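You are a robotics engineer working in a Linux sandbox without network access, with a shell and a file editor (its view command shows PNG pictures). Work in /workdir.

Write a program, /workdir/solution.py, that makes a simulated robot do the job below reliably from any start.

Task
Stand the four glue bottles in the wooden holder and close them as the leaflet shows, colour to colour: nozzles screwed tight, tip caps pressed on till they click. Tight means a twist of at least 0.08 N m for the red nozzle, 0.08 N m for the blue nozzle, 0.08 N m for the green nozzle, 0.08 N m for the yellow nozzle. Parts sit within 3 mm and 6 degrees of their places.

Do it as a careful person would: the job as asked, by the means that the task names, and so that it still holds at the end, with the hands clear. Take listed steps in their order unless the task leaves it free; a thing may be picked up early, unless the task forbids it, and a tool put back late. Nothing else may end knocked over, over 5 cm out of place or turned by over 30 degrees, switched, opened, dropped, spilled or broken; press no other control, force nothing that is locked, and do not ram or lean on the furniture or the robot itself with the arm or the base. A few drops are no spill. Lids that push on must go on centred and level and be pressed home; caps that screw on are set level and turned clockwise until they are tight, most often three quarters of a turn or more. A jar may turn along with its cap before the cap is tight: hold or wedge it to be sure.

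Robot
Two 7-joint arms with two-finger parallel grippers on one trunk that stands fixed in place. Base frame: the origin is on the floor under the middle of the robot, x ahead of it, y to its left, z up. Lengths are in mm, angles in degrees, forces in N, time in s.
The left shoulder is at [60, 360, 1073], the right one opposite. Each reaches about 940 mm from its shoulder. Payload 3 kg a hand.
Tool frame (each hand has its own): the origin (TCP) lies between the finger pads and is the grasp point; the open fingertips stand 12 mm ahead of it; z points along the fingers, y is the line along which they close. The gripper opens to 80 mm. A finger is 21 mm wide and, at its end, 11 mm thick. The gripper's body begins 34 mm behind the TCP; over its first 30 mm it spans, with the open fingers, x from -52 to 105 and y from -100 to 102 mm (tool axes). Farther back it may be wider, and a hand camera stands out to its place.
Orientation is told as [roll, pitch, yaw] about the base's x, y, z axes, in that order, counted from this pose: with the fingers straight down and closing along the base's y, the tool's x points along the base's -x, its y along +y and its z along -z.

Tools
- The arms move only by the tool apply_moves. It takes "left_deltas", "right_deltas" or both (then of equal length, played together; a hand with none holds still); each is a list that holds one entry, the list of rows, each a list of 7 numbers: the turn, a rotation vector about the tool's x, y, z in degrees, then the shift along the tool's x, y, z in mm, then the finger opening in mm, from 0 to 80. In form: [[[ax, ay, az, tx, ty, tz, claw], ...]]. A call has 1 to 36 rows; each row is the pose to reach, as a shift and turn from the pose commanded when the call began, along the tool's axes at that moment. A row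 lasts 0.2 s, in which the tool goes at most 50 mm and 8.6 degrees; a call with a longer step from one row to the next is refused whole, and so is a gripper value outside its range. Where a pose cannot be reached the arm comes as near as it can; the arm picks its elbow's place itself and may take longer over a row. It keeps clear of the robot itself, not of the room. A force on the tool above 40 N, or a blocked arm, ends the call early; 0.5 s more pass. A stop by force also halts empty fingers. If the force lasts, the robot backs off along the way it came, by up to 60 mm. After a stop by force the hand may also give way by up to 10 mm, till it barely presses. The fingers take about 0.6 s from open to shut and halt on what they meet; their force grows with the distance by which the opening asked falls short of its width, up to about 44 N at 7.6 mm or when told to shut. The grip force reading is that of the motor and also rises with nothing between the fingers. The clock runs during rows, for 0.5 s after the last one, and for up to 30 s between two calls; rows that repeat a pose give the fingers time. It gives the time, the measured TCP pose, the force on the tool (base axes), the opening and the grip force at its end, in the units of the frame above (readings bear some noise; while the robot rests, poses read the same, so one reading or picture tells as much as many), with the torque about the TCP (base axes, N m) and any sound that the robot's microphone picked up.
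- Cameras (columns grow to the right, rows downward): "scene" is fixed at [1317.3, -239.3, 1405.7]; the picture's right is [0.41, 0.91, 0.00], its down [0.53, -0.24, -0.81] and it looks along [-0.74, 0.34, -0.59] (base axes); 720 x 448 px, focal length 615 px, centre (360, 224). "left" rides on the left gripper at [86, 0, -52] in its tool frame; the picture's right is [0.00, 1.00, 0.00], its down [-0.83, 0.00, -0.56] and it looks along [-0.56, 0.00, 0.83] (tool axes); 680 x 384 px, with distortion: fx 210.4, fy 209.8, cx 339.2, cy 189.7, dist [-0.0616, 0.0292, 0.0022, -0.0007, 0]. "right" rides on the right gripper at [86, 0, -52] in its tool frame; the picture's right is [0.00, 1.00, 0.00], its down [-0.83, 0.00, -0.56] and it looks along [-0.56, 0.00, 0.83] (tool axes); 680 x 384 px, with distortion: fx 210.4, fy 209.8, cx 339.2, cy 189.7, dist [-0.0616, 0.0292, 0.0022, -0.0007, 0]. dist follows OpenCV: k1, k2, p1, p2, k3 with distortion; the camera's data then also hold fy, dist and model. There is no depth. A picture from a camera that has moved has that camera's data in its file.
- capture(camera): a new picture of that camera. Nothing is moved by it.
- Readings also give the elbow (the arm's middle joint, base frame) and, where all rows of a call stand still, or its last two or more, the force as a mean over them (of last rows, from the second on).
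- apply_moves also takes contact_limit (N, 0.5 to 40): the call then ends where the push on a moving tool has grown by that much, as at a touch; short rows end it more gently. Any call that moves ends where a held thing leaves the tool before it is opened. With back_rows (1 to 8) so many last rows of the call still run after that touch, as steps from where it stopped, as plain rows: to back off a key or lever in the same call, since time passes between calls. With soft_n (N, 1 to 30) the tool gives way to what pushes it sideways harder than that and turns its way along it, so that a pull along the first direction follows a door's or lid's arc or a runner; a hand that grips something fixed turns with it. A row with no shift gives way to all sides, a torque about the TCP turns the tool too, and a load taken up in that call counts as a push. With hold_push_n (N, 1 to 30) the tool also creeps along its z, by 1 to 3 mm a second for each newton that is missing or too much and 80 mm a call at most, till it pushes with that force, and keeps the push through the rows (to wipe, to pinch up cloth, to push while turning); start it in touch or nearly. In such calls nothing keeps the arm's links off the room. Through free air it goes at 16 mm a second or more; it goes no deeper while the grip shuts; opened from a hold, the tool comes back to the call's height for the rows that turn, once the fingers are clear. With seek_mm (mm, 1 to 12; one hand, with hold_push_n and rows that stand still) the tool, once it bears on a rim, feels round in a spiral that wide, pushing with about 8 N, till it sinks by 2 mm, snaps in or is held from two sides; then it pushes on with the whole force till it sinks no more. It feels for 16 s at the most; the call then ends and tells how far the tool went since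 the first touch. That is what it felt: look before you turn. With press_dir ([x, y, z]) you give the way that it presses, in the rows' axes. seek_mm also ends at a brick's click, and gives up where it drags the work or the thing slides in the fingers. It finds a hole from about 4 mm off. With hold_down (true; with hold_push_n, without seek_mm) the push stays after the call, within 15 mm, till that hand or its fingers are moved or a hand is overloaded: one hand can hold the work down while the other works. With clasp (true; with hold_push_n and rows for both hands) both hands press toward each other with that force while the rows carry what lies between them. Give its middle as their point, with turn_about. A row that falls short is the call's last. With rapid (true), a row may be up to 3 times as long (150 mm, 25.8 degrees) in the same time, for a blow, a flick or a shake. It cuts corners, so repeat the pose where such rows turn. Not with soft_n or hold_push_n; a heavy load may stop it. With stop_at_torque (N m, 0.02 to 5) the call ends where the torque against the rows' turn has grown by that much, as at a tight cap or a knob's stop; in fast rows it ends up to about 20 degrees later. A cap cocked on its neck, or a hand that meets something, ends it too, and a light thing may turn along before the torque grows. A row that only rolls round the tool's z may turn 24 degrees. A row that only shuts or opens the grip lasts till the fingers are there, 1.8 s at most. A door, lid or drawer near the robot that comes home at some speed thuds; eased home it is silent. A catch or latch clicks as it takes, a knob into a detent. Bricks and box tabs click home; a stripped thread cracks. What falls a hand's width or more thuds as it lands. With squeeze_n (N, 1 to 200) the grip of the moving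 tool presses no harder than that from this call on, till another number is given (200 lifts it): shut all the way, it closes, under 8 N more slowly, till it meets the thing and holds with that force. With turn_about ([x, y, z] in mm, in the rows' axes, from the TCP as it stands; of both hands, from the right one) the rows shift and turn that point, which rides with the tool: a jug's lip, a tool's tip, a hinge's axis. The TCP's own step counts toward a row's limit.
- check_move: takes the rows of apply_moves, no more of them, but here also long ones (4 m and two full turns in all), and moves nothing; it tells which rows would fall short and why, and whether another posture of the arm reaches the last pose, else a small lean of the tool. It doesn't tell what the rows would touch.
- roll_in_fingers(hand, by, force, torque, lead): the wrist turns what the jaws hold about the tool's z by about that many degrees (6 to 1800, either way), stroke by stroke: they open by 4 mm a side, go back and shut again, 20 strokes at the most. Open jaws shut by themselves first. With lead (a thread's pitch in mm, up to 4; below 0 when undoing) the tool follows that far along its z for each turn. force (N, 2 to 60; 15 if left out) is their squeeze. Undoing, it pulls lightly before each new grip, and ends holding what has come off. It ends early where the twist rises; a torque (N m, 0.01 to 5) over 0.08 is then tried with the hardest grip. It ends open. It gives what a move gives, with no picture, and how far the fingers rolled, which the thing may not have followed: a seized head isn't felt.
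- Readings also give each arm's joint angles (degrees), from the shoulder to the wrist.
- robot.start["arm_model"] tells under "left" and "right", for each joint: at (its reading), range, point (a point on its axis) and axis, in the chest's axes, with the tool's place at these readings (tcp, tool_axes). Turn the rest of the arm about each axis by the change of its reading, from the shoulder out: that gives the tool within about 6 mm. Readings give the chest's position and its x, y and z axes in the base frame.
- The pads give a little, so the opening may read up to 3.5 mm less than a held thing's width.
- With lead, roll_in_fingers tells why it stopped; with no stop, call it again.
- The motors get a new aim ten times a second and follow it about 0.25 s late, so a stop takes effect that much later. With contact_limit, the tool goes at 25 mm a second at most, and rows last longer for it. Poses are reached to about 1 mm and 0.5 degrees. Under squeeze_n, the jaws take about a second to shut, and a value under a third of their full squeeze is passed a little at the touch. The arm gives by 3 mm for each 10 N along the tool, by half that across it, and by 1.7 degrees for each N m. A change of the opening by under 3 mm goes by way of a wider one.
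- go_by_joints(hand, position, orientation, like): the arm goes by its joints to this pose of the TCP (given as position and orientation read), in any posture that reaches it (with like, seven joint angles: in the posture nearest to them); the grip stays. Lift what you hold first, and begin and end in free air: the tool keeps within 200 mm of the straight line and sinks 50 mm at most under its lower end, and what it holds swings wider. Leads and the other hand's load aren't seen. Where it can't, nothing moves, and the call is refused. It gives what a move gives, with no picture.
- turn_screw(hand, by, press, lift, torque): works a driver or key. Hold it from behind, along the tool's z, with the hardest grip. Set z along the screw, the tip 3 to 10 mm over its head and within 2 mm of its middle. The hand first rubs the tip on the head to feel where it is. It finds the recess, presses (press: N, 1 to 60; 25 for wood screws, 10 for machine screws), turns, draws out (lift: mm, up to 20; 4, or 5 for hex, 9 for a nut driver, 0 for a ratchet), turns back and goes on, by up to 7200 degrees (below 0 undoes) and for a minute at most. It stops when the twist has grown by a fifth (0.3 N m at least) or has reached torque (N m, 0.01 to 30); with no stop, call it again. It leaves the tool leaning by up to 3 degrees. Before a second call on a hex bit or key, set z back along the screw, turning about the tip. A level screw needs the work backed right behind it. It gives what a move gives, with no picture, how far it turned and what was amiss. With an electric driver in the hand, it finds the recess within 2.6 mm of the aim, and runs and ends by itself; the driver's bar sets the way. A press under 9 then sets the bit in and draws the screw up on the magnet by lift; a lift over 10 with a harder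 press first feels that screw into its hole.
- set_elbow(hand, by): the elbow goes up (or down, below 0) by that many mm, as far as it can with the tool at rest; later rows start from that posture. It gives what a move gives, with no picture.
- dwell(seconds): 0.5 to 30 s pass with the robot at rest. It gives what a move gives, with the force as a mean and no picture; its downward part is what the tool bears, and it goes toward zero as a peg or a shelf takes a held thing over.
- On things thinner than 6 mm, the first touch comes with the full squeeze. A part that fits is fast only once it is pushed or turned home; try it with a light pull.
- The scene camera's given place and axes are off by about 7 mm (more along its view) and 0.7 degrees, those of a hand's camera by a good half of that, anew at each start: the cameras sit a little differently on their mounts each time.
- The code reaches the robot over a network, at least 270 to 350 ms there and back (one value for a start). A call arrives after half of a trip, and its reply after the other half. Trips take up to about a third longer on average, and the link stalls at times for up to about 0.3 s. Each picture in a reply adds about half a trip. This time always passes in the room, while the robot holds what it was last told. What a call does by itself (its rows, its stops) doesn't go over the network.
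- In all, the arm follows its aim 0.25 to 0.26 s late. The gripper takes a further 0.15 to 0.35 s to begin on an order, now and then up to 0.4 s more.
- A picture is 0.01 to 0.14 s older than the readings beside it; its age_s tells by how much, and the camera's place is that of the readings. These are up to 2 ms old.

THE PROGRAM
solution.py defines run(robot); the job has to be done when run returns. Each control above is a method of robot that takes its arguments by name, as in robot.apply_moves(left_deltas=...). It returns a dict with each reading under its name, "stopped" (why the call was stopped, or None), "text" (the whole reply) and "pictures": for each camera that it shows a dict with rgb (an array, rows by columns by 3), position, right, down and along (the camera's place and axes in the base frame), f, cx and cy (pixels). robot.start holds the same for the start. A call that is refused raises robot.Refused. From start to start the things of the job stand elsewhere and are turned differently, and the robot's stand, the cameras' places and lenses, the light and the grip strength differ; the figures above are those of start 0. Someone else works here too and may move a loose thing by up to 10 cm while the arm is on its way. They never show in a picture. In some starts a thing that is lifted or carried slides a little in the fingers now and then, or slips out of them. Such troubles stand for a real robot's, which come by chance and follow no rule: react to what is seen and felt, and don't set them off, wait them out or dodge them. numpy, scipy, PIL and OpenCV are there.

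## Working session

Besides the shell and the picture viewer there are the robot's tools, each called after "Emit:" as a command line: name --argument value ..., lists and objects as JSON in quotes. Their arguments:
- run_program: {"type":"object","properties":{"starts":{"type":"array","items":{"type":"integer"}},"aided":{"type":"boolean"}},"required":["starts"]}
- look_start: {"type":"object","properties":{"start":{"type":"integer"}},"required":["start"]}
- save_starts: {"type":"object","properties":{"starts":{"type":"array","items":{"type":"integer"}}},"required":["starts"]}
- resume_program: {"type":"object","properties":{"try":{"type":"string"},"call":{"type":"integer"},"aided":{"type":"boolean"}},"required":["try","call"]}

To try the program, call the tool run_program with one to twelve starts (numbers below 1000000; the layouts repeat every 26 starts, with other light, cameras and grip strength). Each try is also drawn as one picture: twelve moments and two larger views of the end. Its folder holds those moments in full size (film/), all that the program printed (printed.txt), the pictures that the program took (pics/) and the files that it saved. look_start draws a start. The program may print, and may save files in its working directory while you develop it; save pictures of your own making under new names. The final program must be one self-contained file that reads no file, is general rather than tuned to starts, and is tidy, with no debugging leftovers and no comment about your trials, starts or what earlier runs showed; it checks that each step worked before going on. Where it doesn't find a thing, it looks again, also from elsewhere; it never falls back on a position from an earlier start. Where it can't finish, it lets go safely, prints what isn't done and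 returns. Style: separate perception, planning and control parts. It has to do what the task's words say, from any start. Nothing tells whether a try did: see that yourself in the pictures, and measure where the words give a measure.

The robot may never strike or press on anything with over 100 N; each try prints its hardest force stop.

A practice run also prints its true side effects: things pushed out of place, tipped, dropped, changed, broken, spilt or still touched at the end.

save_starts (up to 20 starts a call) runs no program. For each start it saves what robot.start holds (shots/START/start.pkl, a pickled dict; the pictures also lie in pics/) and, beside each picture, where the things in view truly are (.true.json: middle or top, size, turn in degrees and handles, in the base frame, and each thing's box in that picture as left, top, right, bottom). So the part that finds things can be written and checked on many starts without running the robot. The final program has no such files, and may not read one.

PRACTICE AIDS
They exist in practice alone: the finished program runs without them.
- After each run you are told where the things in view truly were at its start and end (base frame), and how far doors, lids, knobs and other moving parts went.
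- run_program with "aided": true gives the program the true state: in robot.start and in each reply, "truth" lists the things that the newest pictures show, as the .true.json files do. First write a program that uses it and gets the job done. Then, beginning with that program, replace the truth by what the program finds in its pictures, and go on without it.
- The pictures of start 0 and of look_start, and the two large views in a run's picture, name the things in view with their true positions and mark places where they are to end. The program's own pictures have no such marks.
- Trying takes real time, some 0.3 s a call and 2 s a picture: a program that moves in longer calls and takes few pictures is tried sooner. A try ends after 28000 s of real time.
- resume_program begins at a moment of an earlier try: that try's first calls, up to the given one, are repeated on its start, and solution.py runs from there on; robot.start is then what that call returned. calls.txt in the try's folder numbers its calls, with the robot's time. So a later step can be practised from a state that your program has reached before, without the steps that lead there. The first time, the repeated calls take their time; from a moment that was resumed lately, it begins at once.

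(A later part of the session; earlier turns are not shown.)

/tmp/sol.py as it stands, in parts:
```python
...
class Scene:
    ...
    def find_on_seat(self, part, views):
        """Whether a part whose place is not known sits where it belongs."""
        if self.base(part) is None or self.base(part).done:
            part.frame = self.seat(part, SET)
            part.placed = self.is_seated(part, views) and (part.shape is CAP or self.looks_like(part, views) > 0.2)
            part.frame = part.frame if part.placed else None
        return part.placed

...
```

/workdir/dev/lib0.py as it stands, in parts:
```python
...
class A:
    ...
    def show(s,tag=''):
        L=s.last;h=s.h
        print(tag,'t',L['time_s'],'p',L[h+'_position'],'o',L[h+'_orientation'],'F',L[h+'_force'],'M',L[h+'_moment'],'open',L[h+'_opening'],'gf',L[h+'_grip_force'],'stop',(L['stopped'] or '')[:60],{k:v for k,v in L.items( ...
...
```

Emit:
run_program --starts '[2,3,5,6,7,9,10,11,12,13]' --aided true

```text
start 2: the program ran to its end; ended at 522 s after 234 calls; force stops 0; side effects: none; picture: runs/024_start2/film.png
truly, at the start (base frame, mm): red-labelled glue bottle middle [738.0, 18.0, 793.0], turned -38.0 degrees; blue-labelled glue bottle middle [630.0, 45.0, 793.0], turned -47.0 degrees; green-labelled glue bottle middle [636.0, -275.0, 793.0], turned -176.0 degrees; yellow-labelled glue bottle middle [571.0, 112.0, 793.0], turned -164.0 degrees; red nozzle middle [784.0, -120.0, 757.0], turned -179.0 degrees; red tip cap middle [692.0, -6.0, 752.0], turned 9.0 degrees; blue nozzle middle [491.0, -131.0, 757.0], turned -124.0 degrees; blue tip cap middle [503.0, -220.0, 752.0], turned -162.0 degrees; green nozzle middle [401.0, -115.0, 757.0], turned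 -39.0 degrees; green tip cap middle [493.0, 84.0, 752.0], turned 21.0 degrees; yellow nozzle middle [424.0, -162.0, 757.0], turned -26.0 degrees; yellow tip cap middle [574.0, -240.0, 752.0], turned -107.0 degrees; white pouch bundle middle [693.0, -346.0, 748.0], turned -42.0 degrees; glue bottle leaflet middle [841.0, 164.0, 873.0], turned -50.0 degrees; yellow pouch bundle middle [788.0, -251.0, 748.0], turned -49.0 degrees; pink pouch bundle middle [884.0, -155.0, 748.0], turned -43.0 degrees
truly, at the end (base frame, mm): red-labelled glue bottle middle [515.0, -7.0, 801.0], turned -135.0 degrees; blue-labelled glue bottle middle [560.0, -52.0, 801.0], turned 45.0 degrees; green-labelled glue bottle middle [606.0, -98.0, 801.0], turned -135.0 degrees; yellow-labelled glue bottle middle [651.0, -143.0, 801.0], turned -135.0 degrees; red nozzle middle [784.0, -120.0, 757.0], turned -179.0 degrees; red tip cap middle [692.0, -6.0, 752.0], turned 9.0 degrees; blue nozzle middle [491.0, -131.0, 757.0], turned -124.0 degrees; blue tip cap middle [503.0, -220.0, 752.0], turned -162.0 degrees; green nozzle middle [401.0, -115.0, 757.0], turned -39.0 degrees; green tip cap middle [493.0, 84.0, 752.0], turned 21.0 degrees; yellow nozzle middle [424.0, -162.0, 757.0], turned -26.0 degrees; yellow tip cap middle [574.0, -240.0, 752.0], turned -107.0 degrees
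Setback: dropped on purpose.
Setback: dropped on purpose.
Setback: dropped on purpose.
stage done
aborted

start 3: the program ran to its end; ended at 537 s after 241 calls; force stops 0; side effects: none; picture: runs/024_start3/film.png
truly, at the start (base frame, mm): red-labelled glue bottle middle [594.0, 188.0, 793.0], turned 7.0 degrees; blue-labelled glue bottle middle [394.0, 197.0, 793.0], turned 136.0 degrees; green-labelled glue bottle middle [693.0, 157.0, 793.0], turned 67.0 degrees; yellow-labelled glue bottle middle [613.0, 252.0, 793.0], turned -174.0 degrees; red nozzle middle [464.0, 214.0, 757.0], turned -158.0 degrees; red tip cap middle [400.0, -109.0, 752.0], turned -138.0 degrees; blue nozzle middle [523.0, 171.0, 757.0], turned -81.0 degrees; blue tip cap middle [439.0, -33.0, 752.0], turned 134.0 degrees; green nozzle middle [335.0, 263.0, 757.0], turned -108.0 degrees; green tip cap middle [580.0, -39.0, 752.0], turned -104.0 degrees; yellow nozzle middle [465.0, 139.0, 757.0], turned -126.0 degrees; yellow tip cap middle [525.0, -30.0, 752.0], turned -8.0 degrees; glue bottle leaflet middle [535.0, 404.0, 873.0], turned -2.0 degrees; white pouch bundle middle [785.0, -55.0, 748.0], turned 3.0 degrees; yellow pouch bundle middle [785.0, 80.0, 748.0], turned -4.0 degrees; pink pouch bundle middle [785.0, 215.0, 748.0], turned 2.0 degrees
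truly, at the end (base frame, mm): red-labelled glue bottle middle [419.0, 61.0, 801.0], turned 89.0 degrees; blue-labelled glue bottle middle [483.0, 60.0, 801.0], turned 90.0 degrees; green-labelled glue bottle middle [547.0, 60.0, 801.0], turned 90.0 degrees; yellow-labelled glue bottle middle [610.0, 60.0, 801.0], turned 90.0 degrees; red nozzle middle [464.0, 214.0, 757.0], turned -158.0 degrees; red tip cap middle [400.0, -109.0, 752.0], turned -138.0 degrees; blue nozzle middle [523.0, 171.0, 757.0], turned -81.0 degrees; green nozzle middle [335.0, 263.0, 757.0], turned -108.0 degrees; green tip cap middle [580.0, -39.0, 752.0], turned -104.0 degrees; yellow nozzle middle [465.0, 139.0, 757.0], turned -126.0 degrees; yellow tip cap middle [525.0, -30.0, 752.0], turned -8.0 degrees
Setback: dropped on purpose.
Setback: dropped on purpose.
Setback: dropped on purpose.
Setback: the hand met something over the yellow bottle.
stage done
aborted

start 5: the program ran to its end; ended at 432 s after 193 calls; force stops 0; side effects: none; picture: runs/024_start5/film.png
truly, at the start (base frame, mm): red-labelled glue bottle middle [772.0, 41.0, 793.0], turned 129.0 degrees; blue-labelled glue bottle middle [562.0, 15.0, 793.0], turned -60.0 degrees; green-labelled glue bottle middle [682.0, 306.0, 793.0], turned -20.0 degrees; yellow-labelled glue bottle middle [601.0, 305.0, 793.0], turned 36.0 degrees; red nozzle middle [530.0, 240.0, 757.0], turned -47.0 degrees; red tip cap middle [766.0, 325.0, 752.0], turned 14.0 degrees; blue nozzle middle [796.0, 253.0, 757.0], turned -51.0 degrees; blue tip cap middle [687.0, 50.0, 752.0], turned -155.0 degrees; green nozzle middle [542.0, 83.0, 757.0], turned 89.0 degrees; green tip cap middle [443.0, 236.0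, 752.0], turned -151.0 degrees; yellow nozzle middle [660.0, -28.0, 757.0], turned -164.0 degrees; yellow tip cap middle [715.0, -28.0, 752.0], turned -112.0 degrees; glue bottle leaflet middle [656.0, 500.0, 873.0], turned 2.0 degrees
truly, at the end (base frame, mm): red-labelled glue bottle middle [518.0, 160.0, 801.0], turned 90.0 degrees; blue-labelled glue bottle middle [584.0, 159.0, 801.0], turned -90.0 degrees; green-labelled glue bottle middle [647.0, 161.0, 801.0], turned -90.0 degrees; yellow-labelled glue bottle middle [710.0, 160.0, 801.0], turned 90.0 degrees; red nozzle middle [530.0, 240.0, 757.0], turned -47.0 degrees; red tip cap middle [766.0, 325.0, 752.0], turned 14.0 degrees; blue nozzle middle [796.0, 253.0, 757.0], turned -51.0 degrees; blue tip cap middle [687.0, 50.0, 752.0], turned -155.0 degrees; green nozzle middle [542.0, 83.0, 757.0], turned 89.0 degrees; green tip cap middle [443.0, 236.0, 752.0], turned -151.0 degrees; yellow nozzle middle [660.0, -28.0, 757.0], turned -164.0 degrees; yellow tip cap middle [715.0, -28.0, 752.0], turned -112.0 degrees
Setback: dropped on purpose.
Setback: dropped on purpose.
Setback: dropped on purpose.
stage done
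aborted

start 6: the program ran to its end; ended at 826 s after 358 calls; force stops 0; side effects: none; picture: runs/024_start6/film.png
truly, at the start (base frame, mm): red-labelled glue bottle middle [552.0, 209.0, 793.0], turned -28.0 degrees; blue-labelled glue bottle middle [361.0, 297.0, 793.0], turned 95.0 degrees; green-labelled glue bottle middle [647.0, 238.0, 793.0], turned 165.0 degrees; yellow-labelled glue bottle middle [542.0, 280.0, 793.0], turned -174.0 degrees; red nozzle middle [379.0, 219.0, 757.0], turned -30.0 degrees; red tip cap middle [452.0, -4.0, 752.0], turned -75.0 degrees; blue nozzle middle [445.0, -58.0, 757.0], turned 75.0 degrees; blue tip cap middle [485.0, 228.0, 752.0], turned -138.0 degrees; green nozzle middle [460.0, 282.0, 757.0], turned 51.0 degrees; green tip cap middle [309.0, 200.0, 752.0], turned 125.0 degrees; yellow nozzle middle [627.0, -49.0, 757.0], turned 34.0 degrees; yellow tip cap middle [426.0, 231.0, 752.0], turned -94.0 degrees; glue bottle leaflet middle [465.0, 454.0, 873.0], turned 0.0 degrees; white pouch bundle middle [735.0, -5.0, 748.0], turned 3.0 degrees; yellow pouch bundle middle [735.0, 130.0, 748.0], turned -4.0 degrees; pink pouch bundle middle [735.0, 265.0, 748.0], turned 2.0 degrees
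truly, at the end (base frame, mm): red-labelled glue bottle middle [555.0, 209.0, 793.0], turned -28.0 degrees; blue-labelled glue bottle middle [432.0, 109.0, 801.0], turned 90.0 degrees; green-labelled glue bottle middle [701.0, 161.0, 763.0], turned -17.0 degrees; yellow-labelled glue bottle middle [557.0, 140.0, 831.0], turned -107.0 degrees; red nozzle middle [379.0, 219.0, 757.0], turned -30.0 degrees; red tip cap middle [452.0, -4.0, 752.0], turned -75.0 degrees; blue nozzle middle [445.0, -58.0, 757.0], turned 75.0 degrees; blue tip cap middle [485.0, 228.0, 752.0], turned -138.0 degrees; green nozzle middle [460.0, 282.0, 757.0], turned 51.0 degrees; green tip cap middle [309.0, 200.0, 752.0], turned 125.0 degrees; yellow nozzle middle [627.0, -49.0, 757.0], turned 34.0 degrees; yellow tip cap middle [426.0, 231.0, 752.0], turned -94.0 degrees
Setback: dropped on purpose.
Setback: dropped on purpose.
Setback: the hand met something over the green bottle.
Setback: the hand met something over the green bottle.
Setback: the green bottle is not where it was seen.
Setback: dropped on purpose.
Setback: the yellow bottle is nowhere to be seen.
Setback: the yellow bottle is nowhere to be seen.
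Setback: the hand met something over the red bottle.
Setback: the hand met something over the red bottle.
Setback: the hand met something over the red bottle.
Setback: the yellow bottle is nowhere to be seen.
aborted

start 7: the program ran to its end; ended at 1375 s after 568 calls; force stops 0; side effects: refill yellow on the floor; picture: runs/024_start7/film.png
truly, at the start (base frame, mm): red-labelled glue bottle middle [462.0, -67.0, 793.0], turned -167.0 degrees; blue-labelled glue bottle middle [383.0, 265.0, 793.0], turned 1.0 degrees; green-labelled glue bottle middle [631.0, 193.0, 793.0], turned 12.0 degrees; yellow-labelled glue bottle middle [384.0, -44.0, 793.0], turned -120.0 degrees; red nozzle middle [570.0, -84.0, 757.0], turned 33.0 degrees; red tip cap middle [442.0, -2.0, 752.0], turned 87.0 degrees; blue nozzle middle [584.0, 250.0, 757.0], turned 47.0 degrees; blue tip cap middle [461.0, -115.0, 752.0], turned 116.0 degrees; green nozzle middle [289.0, -68.0, 757.0], turned -30.0 degrees; green tip cap middle [272.0, -9.0, 752.0], turned 123.0 degrees; yellow nozzle middle [639.0, -92.0, 757.0], turned 63.0 degrees; yellow tip cap middle [666.0, 31.0, 752.0], turned -133.0 degrees; glue bottle leaflet middle [488.0, 413.0, 873.0], turned 1.0 degrees; white pouch bundle middle [735.0, -55.0, 748.0], turned 3.0 degrees; pink pouch bundle middle [735.0, 215.0, 748.0], turned 2.0 degrees; yellow pouch bundle middle [735.0, 80.0, 748.0], turned -4.0 degrees
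truly, at the end (base frame, mm): red-labelled glue bottle middle [369.0, 60.0, 801.0], turned -90.0 degrees; blue-labelled glue bottle middle [433.0, 60.0, 801.0], turned -91.0 degrees; green-labelled glue bottle middle [498.0, 60.0, 801.0], turned 90.0 degrees; yellow-labelled glue bottle middle [562.0, -138.0, 15.0], turned -172.0 degrees; red nozzle middle [570.0, -84.0, 757.0], turned 33.0 degrees; red tip cap middle [442.0, -2.0, 752.0], turned 87.0 degrees; blue nozzle middle [627.0, 304.0, 757.0], turned -67.0 degrees; blue tip cap middle [524.0, -132.0, 752.0], turned 99.0 degrees; green nozzle middle [267.0, -112.0, 757.0], turned -51.0 degrees; yellow nozzle middle [639.0, -92.0, 757.0], turned 63.0 degrees; yellow tip cap middle [666.0, 31.0, 752.0], turned -133.0 degrees
Setback: dropped on purpose.
Setback: the hand met something over the red bottle.
Setback: the hand met something over the red bottle.
Setback: the hand met something over the red bottle.
Setback: dropped on purpose.
Setback: dropped on purpose.
Setback: the yellow bottle is nowhere to be seen.
Setback: the yellow bottle is nowhere to be seen.
Setback: dropped on purpose.
Setback: the green bottle is not properly between the fingers.
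Setback: the yellow bottle is nowhere to be seen.
Setback: the yellow bottle is nowhere to be seen.
aborted

start 9: the program ran to its end; ended at 521 s after 226 calls; force stops 0; side effects: none; picture: runs/024_start9/film.png
truly, at the start (base frame, mm): red-labelled glue bottle middle [656.0, 175.0, 793.0], turned 147.0 degrees; blue-labelled glue bottle middle [454.0, 228.0, 793.0], turned 69.0 degrees; green-labelled glue bottle middle [572.0, 157.0, 793.0], turned 125.0 degrees; yellow-labelled glue bottle middle [621.0, 260.0, 793.0], turned 177.0 degrees; red nozzle middle [439.0, -8.0, 757.0], turned -105.0 degrees; red tip cap middle [669.0, -40.0, 752.0], turned 177.0 degrees; blue nozzle middle [718.0, -71.0, 757.0], turned 139.0 degrees; blue tip cap middle [653.0, -89.0, 752.0], turned 106.0 degrees; green nozzle middle [812.0, -71.0, 757.0], turned 58.0 degrees; green tip cap middle [488.0, -94.0, 752.0], turned -133.0 degrees; yellow nozzle middle [539.0, 271.0, 757.0], turned -76.0 degrees; yellow tip cap middle [493.0, -13.0, 752.0], turned 94.0 degrees; glue bottle leaflet middle [611.0, 420.0, 873.0], turned 2.0 degrees; white pouch bundle middle [885.0, -55.0, 748.0], turned 3.0 degrees
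truly, at the end (base frame, mm): red-labelled glue bottle middle [520.0, 59.0, 801.0], turned 90.0 degrees; blue-labelled glue bottle middle [584.0, 61.0, 801.0], turned -90.0 degrees; green-labelled glue bottle middle [646.0, 60.0, 801.0], turned 89.0 degrees; yellow-labelled glue bottle middle [711.0, 60.0, 801.0], turned -90.0 degrees; red nozzle middle [439.0, -8.0, 757.0], turned -105.0 degrees; red tip cap middle [669.0, -40.0, 752.0], turned 177.0 degrees; blue nozzle middle [718.0, -71.0, 757.0], turned 139.0 degrees; blue tip cap middle [653.0, -89.0, 752.0], turned 106.0 degrees; green nozzle middle [812.0, -71.0, 757.0], turned 58.0 degrees; green tip cap middle [488.0, -94.0, 752.0], turned -133.0 degrees; yellow nozzle middle [547.0, 305.0, 757.0], turned -24.0 degrees; yellow tip cap middle [493.0, -13.0, 752.0], turned 94.0 degrees
Setback: dropped on purpose.
Setback: dropped on purpose.
Setback: there is no way to grasp the green bottle.
Setback: there is no way to grasp the green bottle.
Setback: dropped on purpose.
Setback: the seat of the green bottle is not as expected.
stage done
aborted

start 10: the program ran to its end; ended at 372 s after 173 calls; force stops 0; side effects: none; picture: runs/024_start10/film.png
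truly, at the start (base frame, mm): red-labelled glue bottle middle [720.0, -48.0, 793.0], turned -36.0 degrees; blue-labelled glue bottle middle [573.0, 133.0, 793.0], turned 116.0 degrees; green-labelled glue bottle middle [808.0, -94.0, 793.0], turned -113.0 degrees; yellow-labelled glue bottle middle [685.0, 78.0, 793.0], turned -48.0 degrees; red nozzle middle [361.0, -117.0, 757.0], turned 176.0 degrees; red tip cap middle [561.0, -214.0, 752.0], turned 24.0 degrees; blue nozzle middle [633.0, -267.0, 757.0], turned 64.0 degrees; blue tip cap middle [630.0, 30.0, 752.0], turned 132.0 degrees; green nozzle middle [489.0, 103.0, 757.0], turned 67.0 degrees; green tip cap middle [363.0, -47.0, 752.0], turned 70.0 degrees; yellow nozzle middle [483.0, -192.0, 757.0], turned -28.0 degrees; yellow tip cap middle [490.0, -135.0, 752.0], turned 15.0 degrees; glue bottle leaflet middle [863.0, 150.0, 873.0], turned -48.0 degrees; white pouch bundle middle [693.0, -346.0, 748.0], turned -42.0 degrees; yellow pouch bundle middle [788.0, -251.0, 748.0], turned -49.0 degrees
truly, at the end (base frame, mm): red-labelled glue bottle middle [515.0, -5.0, 801.0], turned -135.0 degrees; blue-labelled glue bottle middle [561.0, -52.0, 801.0], turned 45.0 degrees; green-labelled glue bottle middle [607.0, -96.0, 801.0], turned -135.0 degrees; yellow-labelled glue bottle middle [652.0, -142.0, 801.0], turned -135.0 degrees; red nozzle middle [361.0, -117.0, 757.0], turned 176.0 degrees; red tip cap middle [561.0, -214.0, 752.0], turned 24.0 degrees; blue nozzle middle [633.0, -267.0, 757.0], turned 64.0 degrees; blue tip cap middle [630.0, 30.0, 752.0], turned 132.0 degrees; green nozzle middle [489.0, 103.0, 757.0], turned 67.0 degrees; green tip cap middle [363.0, -47.0, 752.0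], turned 70.0 degrees; yellow nozzle middle [483.0, -192.0, 757.0], turned -28.0 degrees; yellow tip cap middle [490.0, -135.0, 752.0], turned 15.0 degrees
Setback: dropped on purpose.
Setback: dropped on purpose.
Setback: the left hand did not arrive (stopped (left hand): the held thing left the tool; the commanded pose is now the measured one).
stage done
aborted

start 11: the program ran to its end; ended at 468 s after 220 calls; force stops 0; side effects: none; picture: runs/024_start11/film.png
truly, at the start (base frame, mm): red-labelled glue bottle middle [803.0, 30.0, 793.0], turned -172.0 degrees; blue-labelled glue bottle middle [807.0, 156.0, 793.0], turned 103.0 degrees; green-labelled glue bottle middle [602.0, 187.0, 793.0], turned 170.0 degrees; yellow-labelled glue bottle middle [525.0, -32.0, 793.0], turned 6.0 degrees; red nozzle middle [689.0, -99.0, 757.0], turned 156.0 degrees; red tip cap middle [695.0, 161.0, 752.0], turned -9.0 degrees; blue nozzle middle [770.0, -90.0, 757.0], turned 39.0 degrees; blue tip cap middle [557.0, -104.0, 752.0], turned 67.0 degrees; green nozzle middle [445.0, -54.0, 757.0], turned -35.0 degrees; green tip cap middle [507.0, 134.0, 752.0], turned 103.0 degrees; yellow nozzle middle [417.0, 171.0, 757.0], turned -51.0 degrees; yellow tip cap middle [465.0, -131.0, 752.0], turned 103.0 degrees; glue bottle leaflet middle [621.0, 343.0, 873.0], turned -6.0 degrees; pink pouch bundle middle [885.0, 215.0, 748.0], turned 2.0 degrees; yellow pouch bundle middle [885.0, 80.0, 748.0], turned -4.0 degrees
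truly, at the end (base frame, mm): red-labelled glue bottle middle [519.0, 61.0, 801.0], turned 90.0 degrees; blue-labelled glue bottle middle [583.0, 60.0, 801.0], turned 90.0 degrees; green-labelled glue bottle middle [648.0, 60.0, 801.0], turned 90.0 degrees; yellow-labelled glue bottle middle [712.0, 59.0, 801.0], turned -90.0 degrees; red nozzle middle [689.0, -99.0, 757.0], turned 156.0 degrees; red tip cap middle [695.0, 161.0, 752.0], turned -9.0 degrees; blue nozzle middle [770.0, -90.0, 757.0], turned 39.0 degrees; blue tip cap middle [557.0, -104.0, 752.0], turned 67.0 degrees; green nozzle middle [445.0, -54.0, 757.0], turned -35.0 degrees; green tip cap middle [507.0, 134.0, 752.0], turned 103.0 degrees; yellow nozzle middle [417.0, 171.0, 757.0], turned -51.0 degrees; yellow tip cap middle [465.0, -131.0, 752.0], turned 103.0 degrees
Setback: dropped on purpose.
Setback: dropped on purpose.
Setback: dropped on purpose.
Setback: dropped on purpose.
stage done
aborted

start 12: the program ran to its end; ended at 841 s after 411 calls; force stops 0; side effects: none; picture: runs/024_start12/film.png
truly, at the start (base frame, mm): red-labelled glue bottle middle [845.0, 259.0, 793.0], turned 49.0 degrees; blue-labelled glue bottle middle [505.0, 196.0, 793.0], turned 33.0 degrees; green-labelled glue bottle middle [686.0, 263.0, 793.0], turned -37.0 degrees; yellow-labelled glue bottle middle [829.0, 177.0, 793.0], turned 100.0 degrees; red nozzle middle [833.0, -37.0, 757.0], turned -10.0 degrees; red tip cap middle [723.0, 150.0, 752.0], turned 102.0 degrees; blue nozzle middle [561.0, -125.0, 757.0], turned 122.0 degrees; blue tip cap middle [618.0, -115.0, 752.0], turned 141.0 degrees; green nozzle middle [536.0, -70.0, 757.0], turned -23.0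 degrees; green tip cap middle [681.0, -116.0, 752.0], turned 92.0 degrees; yellow nozzle middle [616.0, 264.0, 757.0], turned 39.0 degrees; yellow tip cap middle [742.0, -107.0, 752.0], turned 25.0 degrees; glue bottle leaflet middle [740.0, 417.0, 873.0], turned 0.0 degrees
truly, at the end (base frame, mm): red-labelled glue bottle middle [569.0, 60.0, 801.0], turned 91.0 degrees; blue-labelled glue bottle middle [633.0, 60.0, 801.0], turned 90.0 degrees; green-labelled glue bottle middle [697.0, 59.0, 801.0], turned -89.0 degrees; yellow-labelled glue bottle middle [761.0, 59.0, 801.0], turned -90.0 degrees; red nozzle middle [833.0, -37.0, 757.0], turned -10.0 degrees; red tip cap middle [723.0, 150.0, 752.0], turned 102.0 degrees; blue nozzle middle [561.0, -125.0, 757.0], turned 122.0 degrees; blue tip cap middle [618.0, -115.0, 752.0], turned 141.0 degrees; green nozzle middle [536.0, -70.0, 757.0], turned -23.0 degrees; green tip cap middle [681.0, -116.0, 752.0], turned 92.0 degrees; yellow nozzle middle [616.0, 264.0, 757.0], turned 39.0 degrees; yellow tip cap middle [742.0, -107.0, 752.0], turned 25.0 degrees
Setback: dropped on purpose.
Setback: the red bottle does not go onto its seat.
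Setback: dropped on purpose.
Setback: dropped on purpose.
Setback: dropped on purpose.
Setback: the left hand did not arrive (stopped in row 6 (left hand): the held thing left the tool; the commanded pose is now the measured one).
Setback: the right hand did not arrive (stopped in row 2 (right hand): the held thing left the tool; the commanded pose is now the measured one).
stage done
aborted

start 13: the program ran to its end; ended at 893 s after 385 calls; force stops 4, the hardest at 40 N; side effects: none; picture: runs/024_start13/film.png
truly, at the start (base frame, mm): red-labelled glue bottle middle [580.0, 180.0, 793.0], turned 116.0 degrees; blue-labelled glue bottle middle [471.0, 222.0, 793.0], turned 162.0 degrees; green-labelled glue bottle middle [767.0, -45.0, 793.0], turned -75.0 degrees; yellow-labelled glue bottle middle [571.0, -83.0, 793.0], turned 22.0 degrees; red nozzle middle [508.0, -11.0, 757.0], turned -35.0 degrees; red tip cap middle [684.0, 153.0, 752.0], turned 41.0 degrees; blue nozzle middle [642.0, 209.0, 757.0], turned 38.0 degrees; blue tip cap middle [753.0, 107.0, 752.0], turned 47.0 degrees; green nozzle middle [669.0, -80.0, 757.0], turned -44.0 degrees; green tip cap middle [407.0, -64.0, 752.0], turned -82.0 degrees; yellow nozzle middle [469.0, 148.0, 757.0], turned 159.0 degrees; yellow tip cap middle [381.0, -19.0, 752.0], turned 152.0 degrees; glue bottle leaflet middle [563.0, 416.0, 873.0], turned 3.0 degrees; white pouch bundle middle [835.0, -55.0, 748.0], turned 3.0 degrees; pink pouch bundle middle [835.0, 215.0, 748.0], turned 2.0 degrees
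truly, at the end (base frame, mm): red-labelled glue bottle middle [468.0, 61.0, 801.0], turned 90.0 degrees; blue-labelled glue bottle middle [457.0, -62.0, 755.0], turned 180.0 degrees; green-labelled glue bottle middle [595.0, -38.0, 755.0], turned 90.0 degrees; yellow-labelled glue bottle middle [646.0, 29.0, 831.0], turned -69.0 degrees; red nozzle middle [508.0, -11.0, 757.0], turned -35.0 degrees; red tip cap middle [684.0, 153.0, 752.0], turned 41.0 degrees; blue nozzle middle [642.0, 209.0, 757.0], turned 38.0 degrees; blue tip cap middle [753.0, 107.0, 752.0], turned 47.0 degrees; green nozzle middle [669.0, -80.0, 757.0], turned -44.0 degrees; green tip cap middle [407.0, -64.0, 752.0], turned -82.0 degrees; yellow nozzle middle [513.0, 163.0, 757.0], turned 154.0 degrees; yellow tip cap middle [381.0, -19.0, 752.0], turned 152.0 degrees
Setback: dropped on purpose.
Setback: the blue bottle cannot be set down as it is held.
Setback: there is no way to grasp the blue bottle.
Setback: dropped on purpose.
Setback: dropped on purpose.
Setback: the yellow bottle is nowhere to be seen.
Setback: the yellow bottle is nowhere to be seen.
Setback: the green bottle does not go onto its seat.
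Setback: the right hand did not arrive (stopped in row 3 (right hand): the force on the tool passed its limit at 40 N (the readings are from after the stop); the commanded pose is now the measured one).
Setback: the right hand did not arrive (stopped in row 3 (right hand): the force on the tool passed its limit at 40 N (the readings are from after the stop); the commanded pose is now the measured one).
Setback: the right hand did not arrive (stopped in row 3 (right hand): the force on the tool passed its limit at 40 N (the readings are from after the stop); the commanded pose is now the measured one).
Setback: the right hand did not arrive (stopped in row 3 (right hand): the force on the tool passed its limit at 40 N (the readings are from after the stop); the commanded pose is now the measured one).
aborted
```

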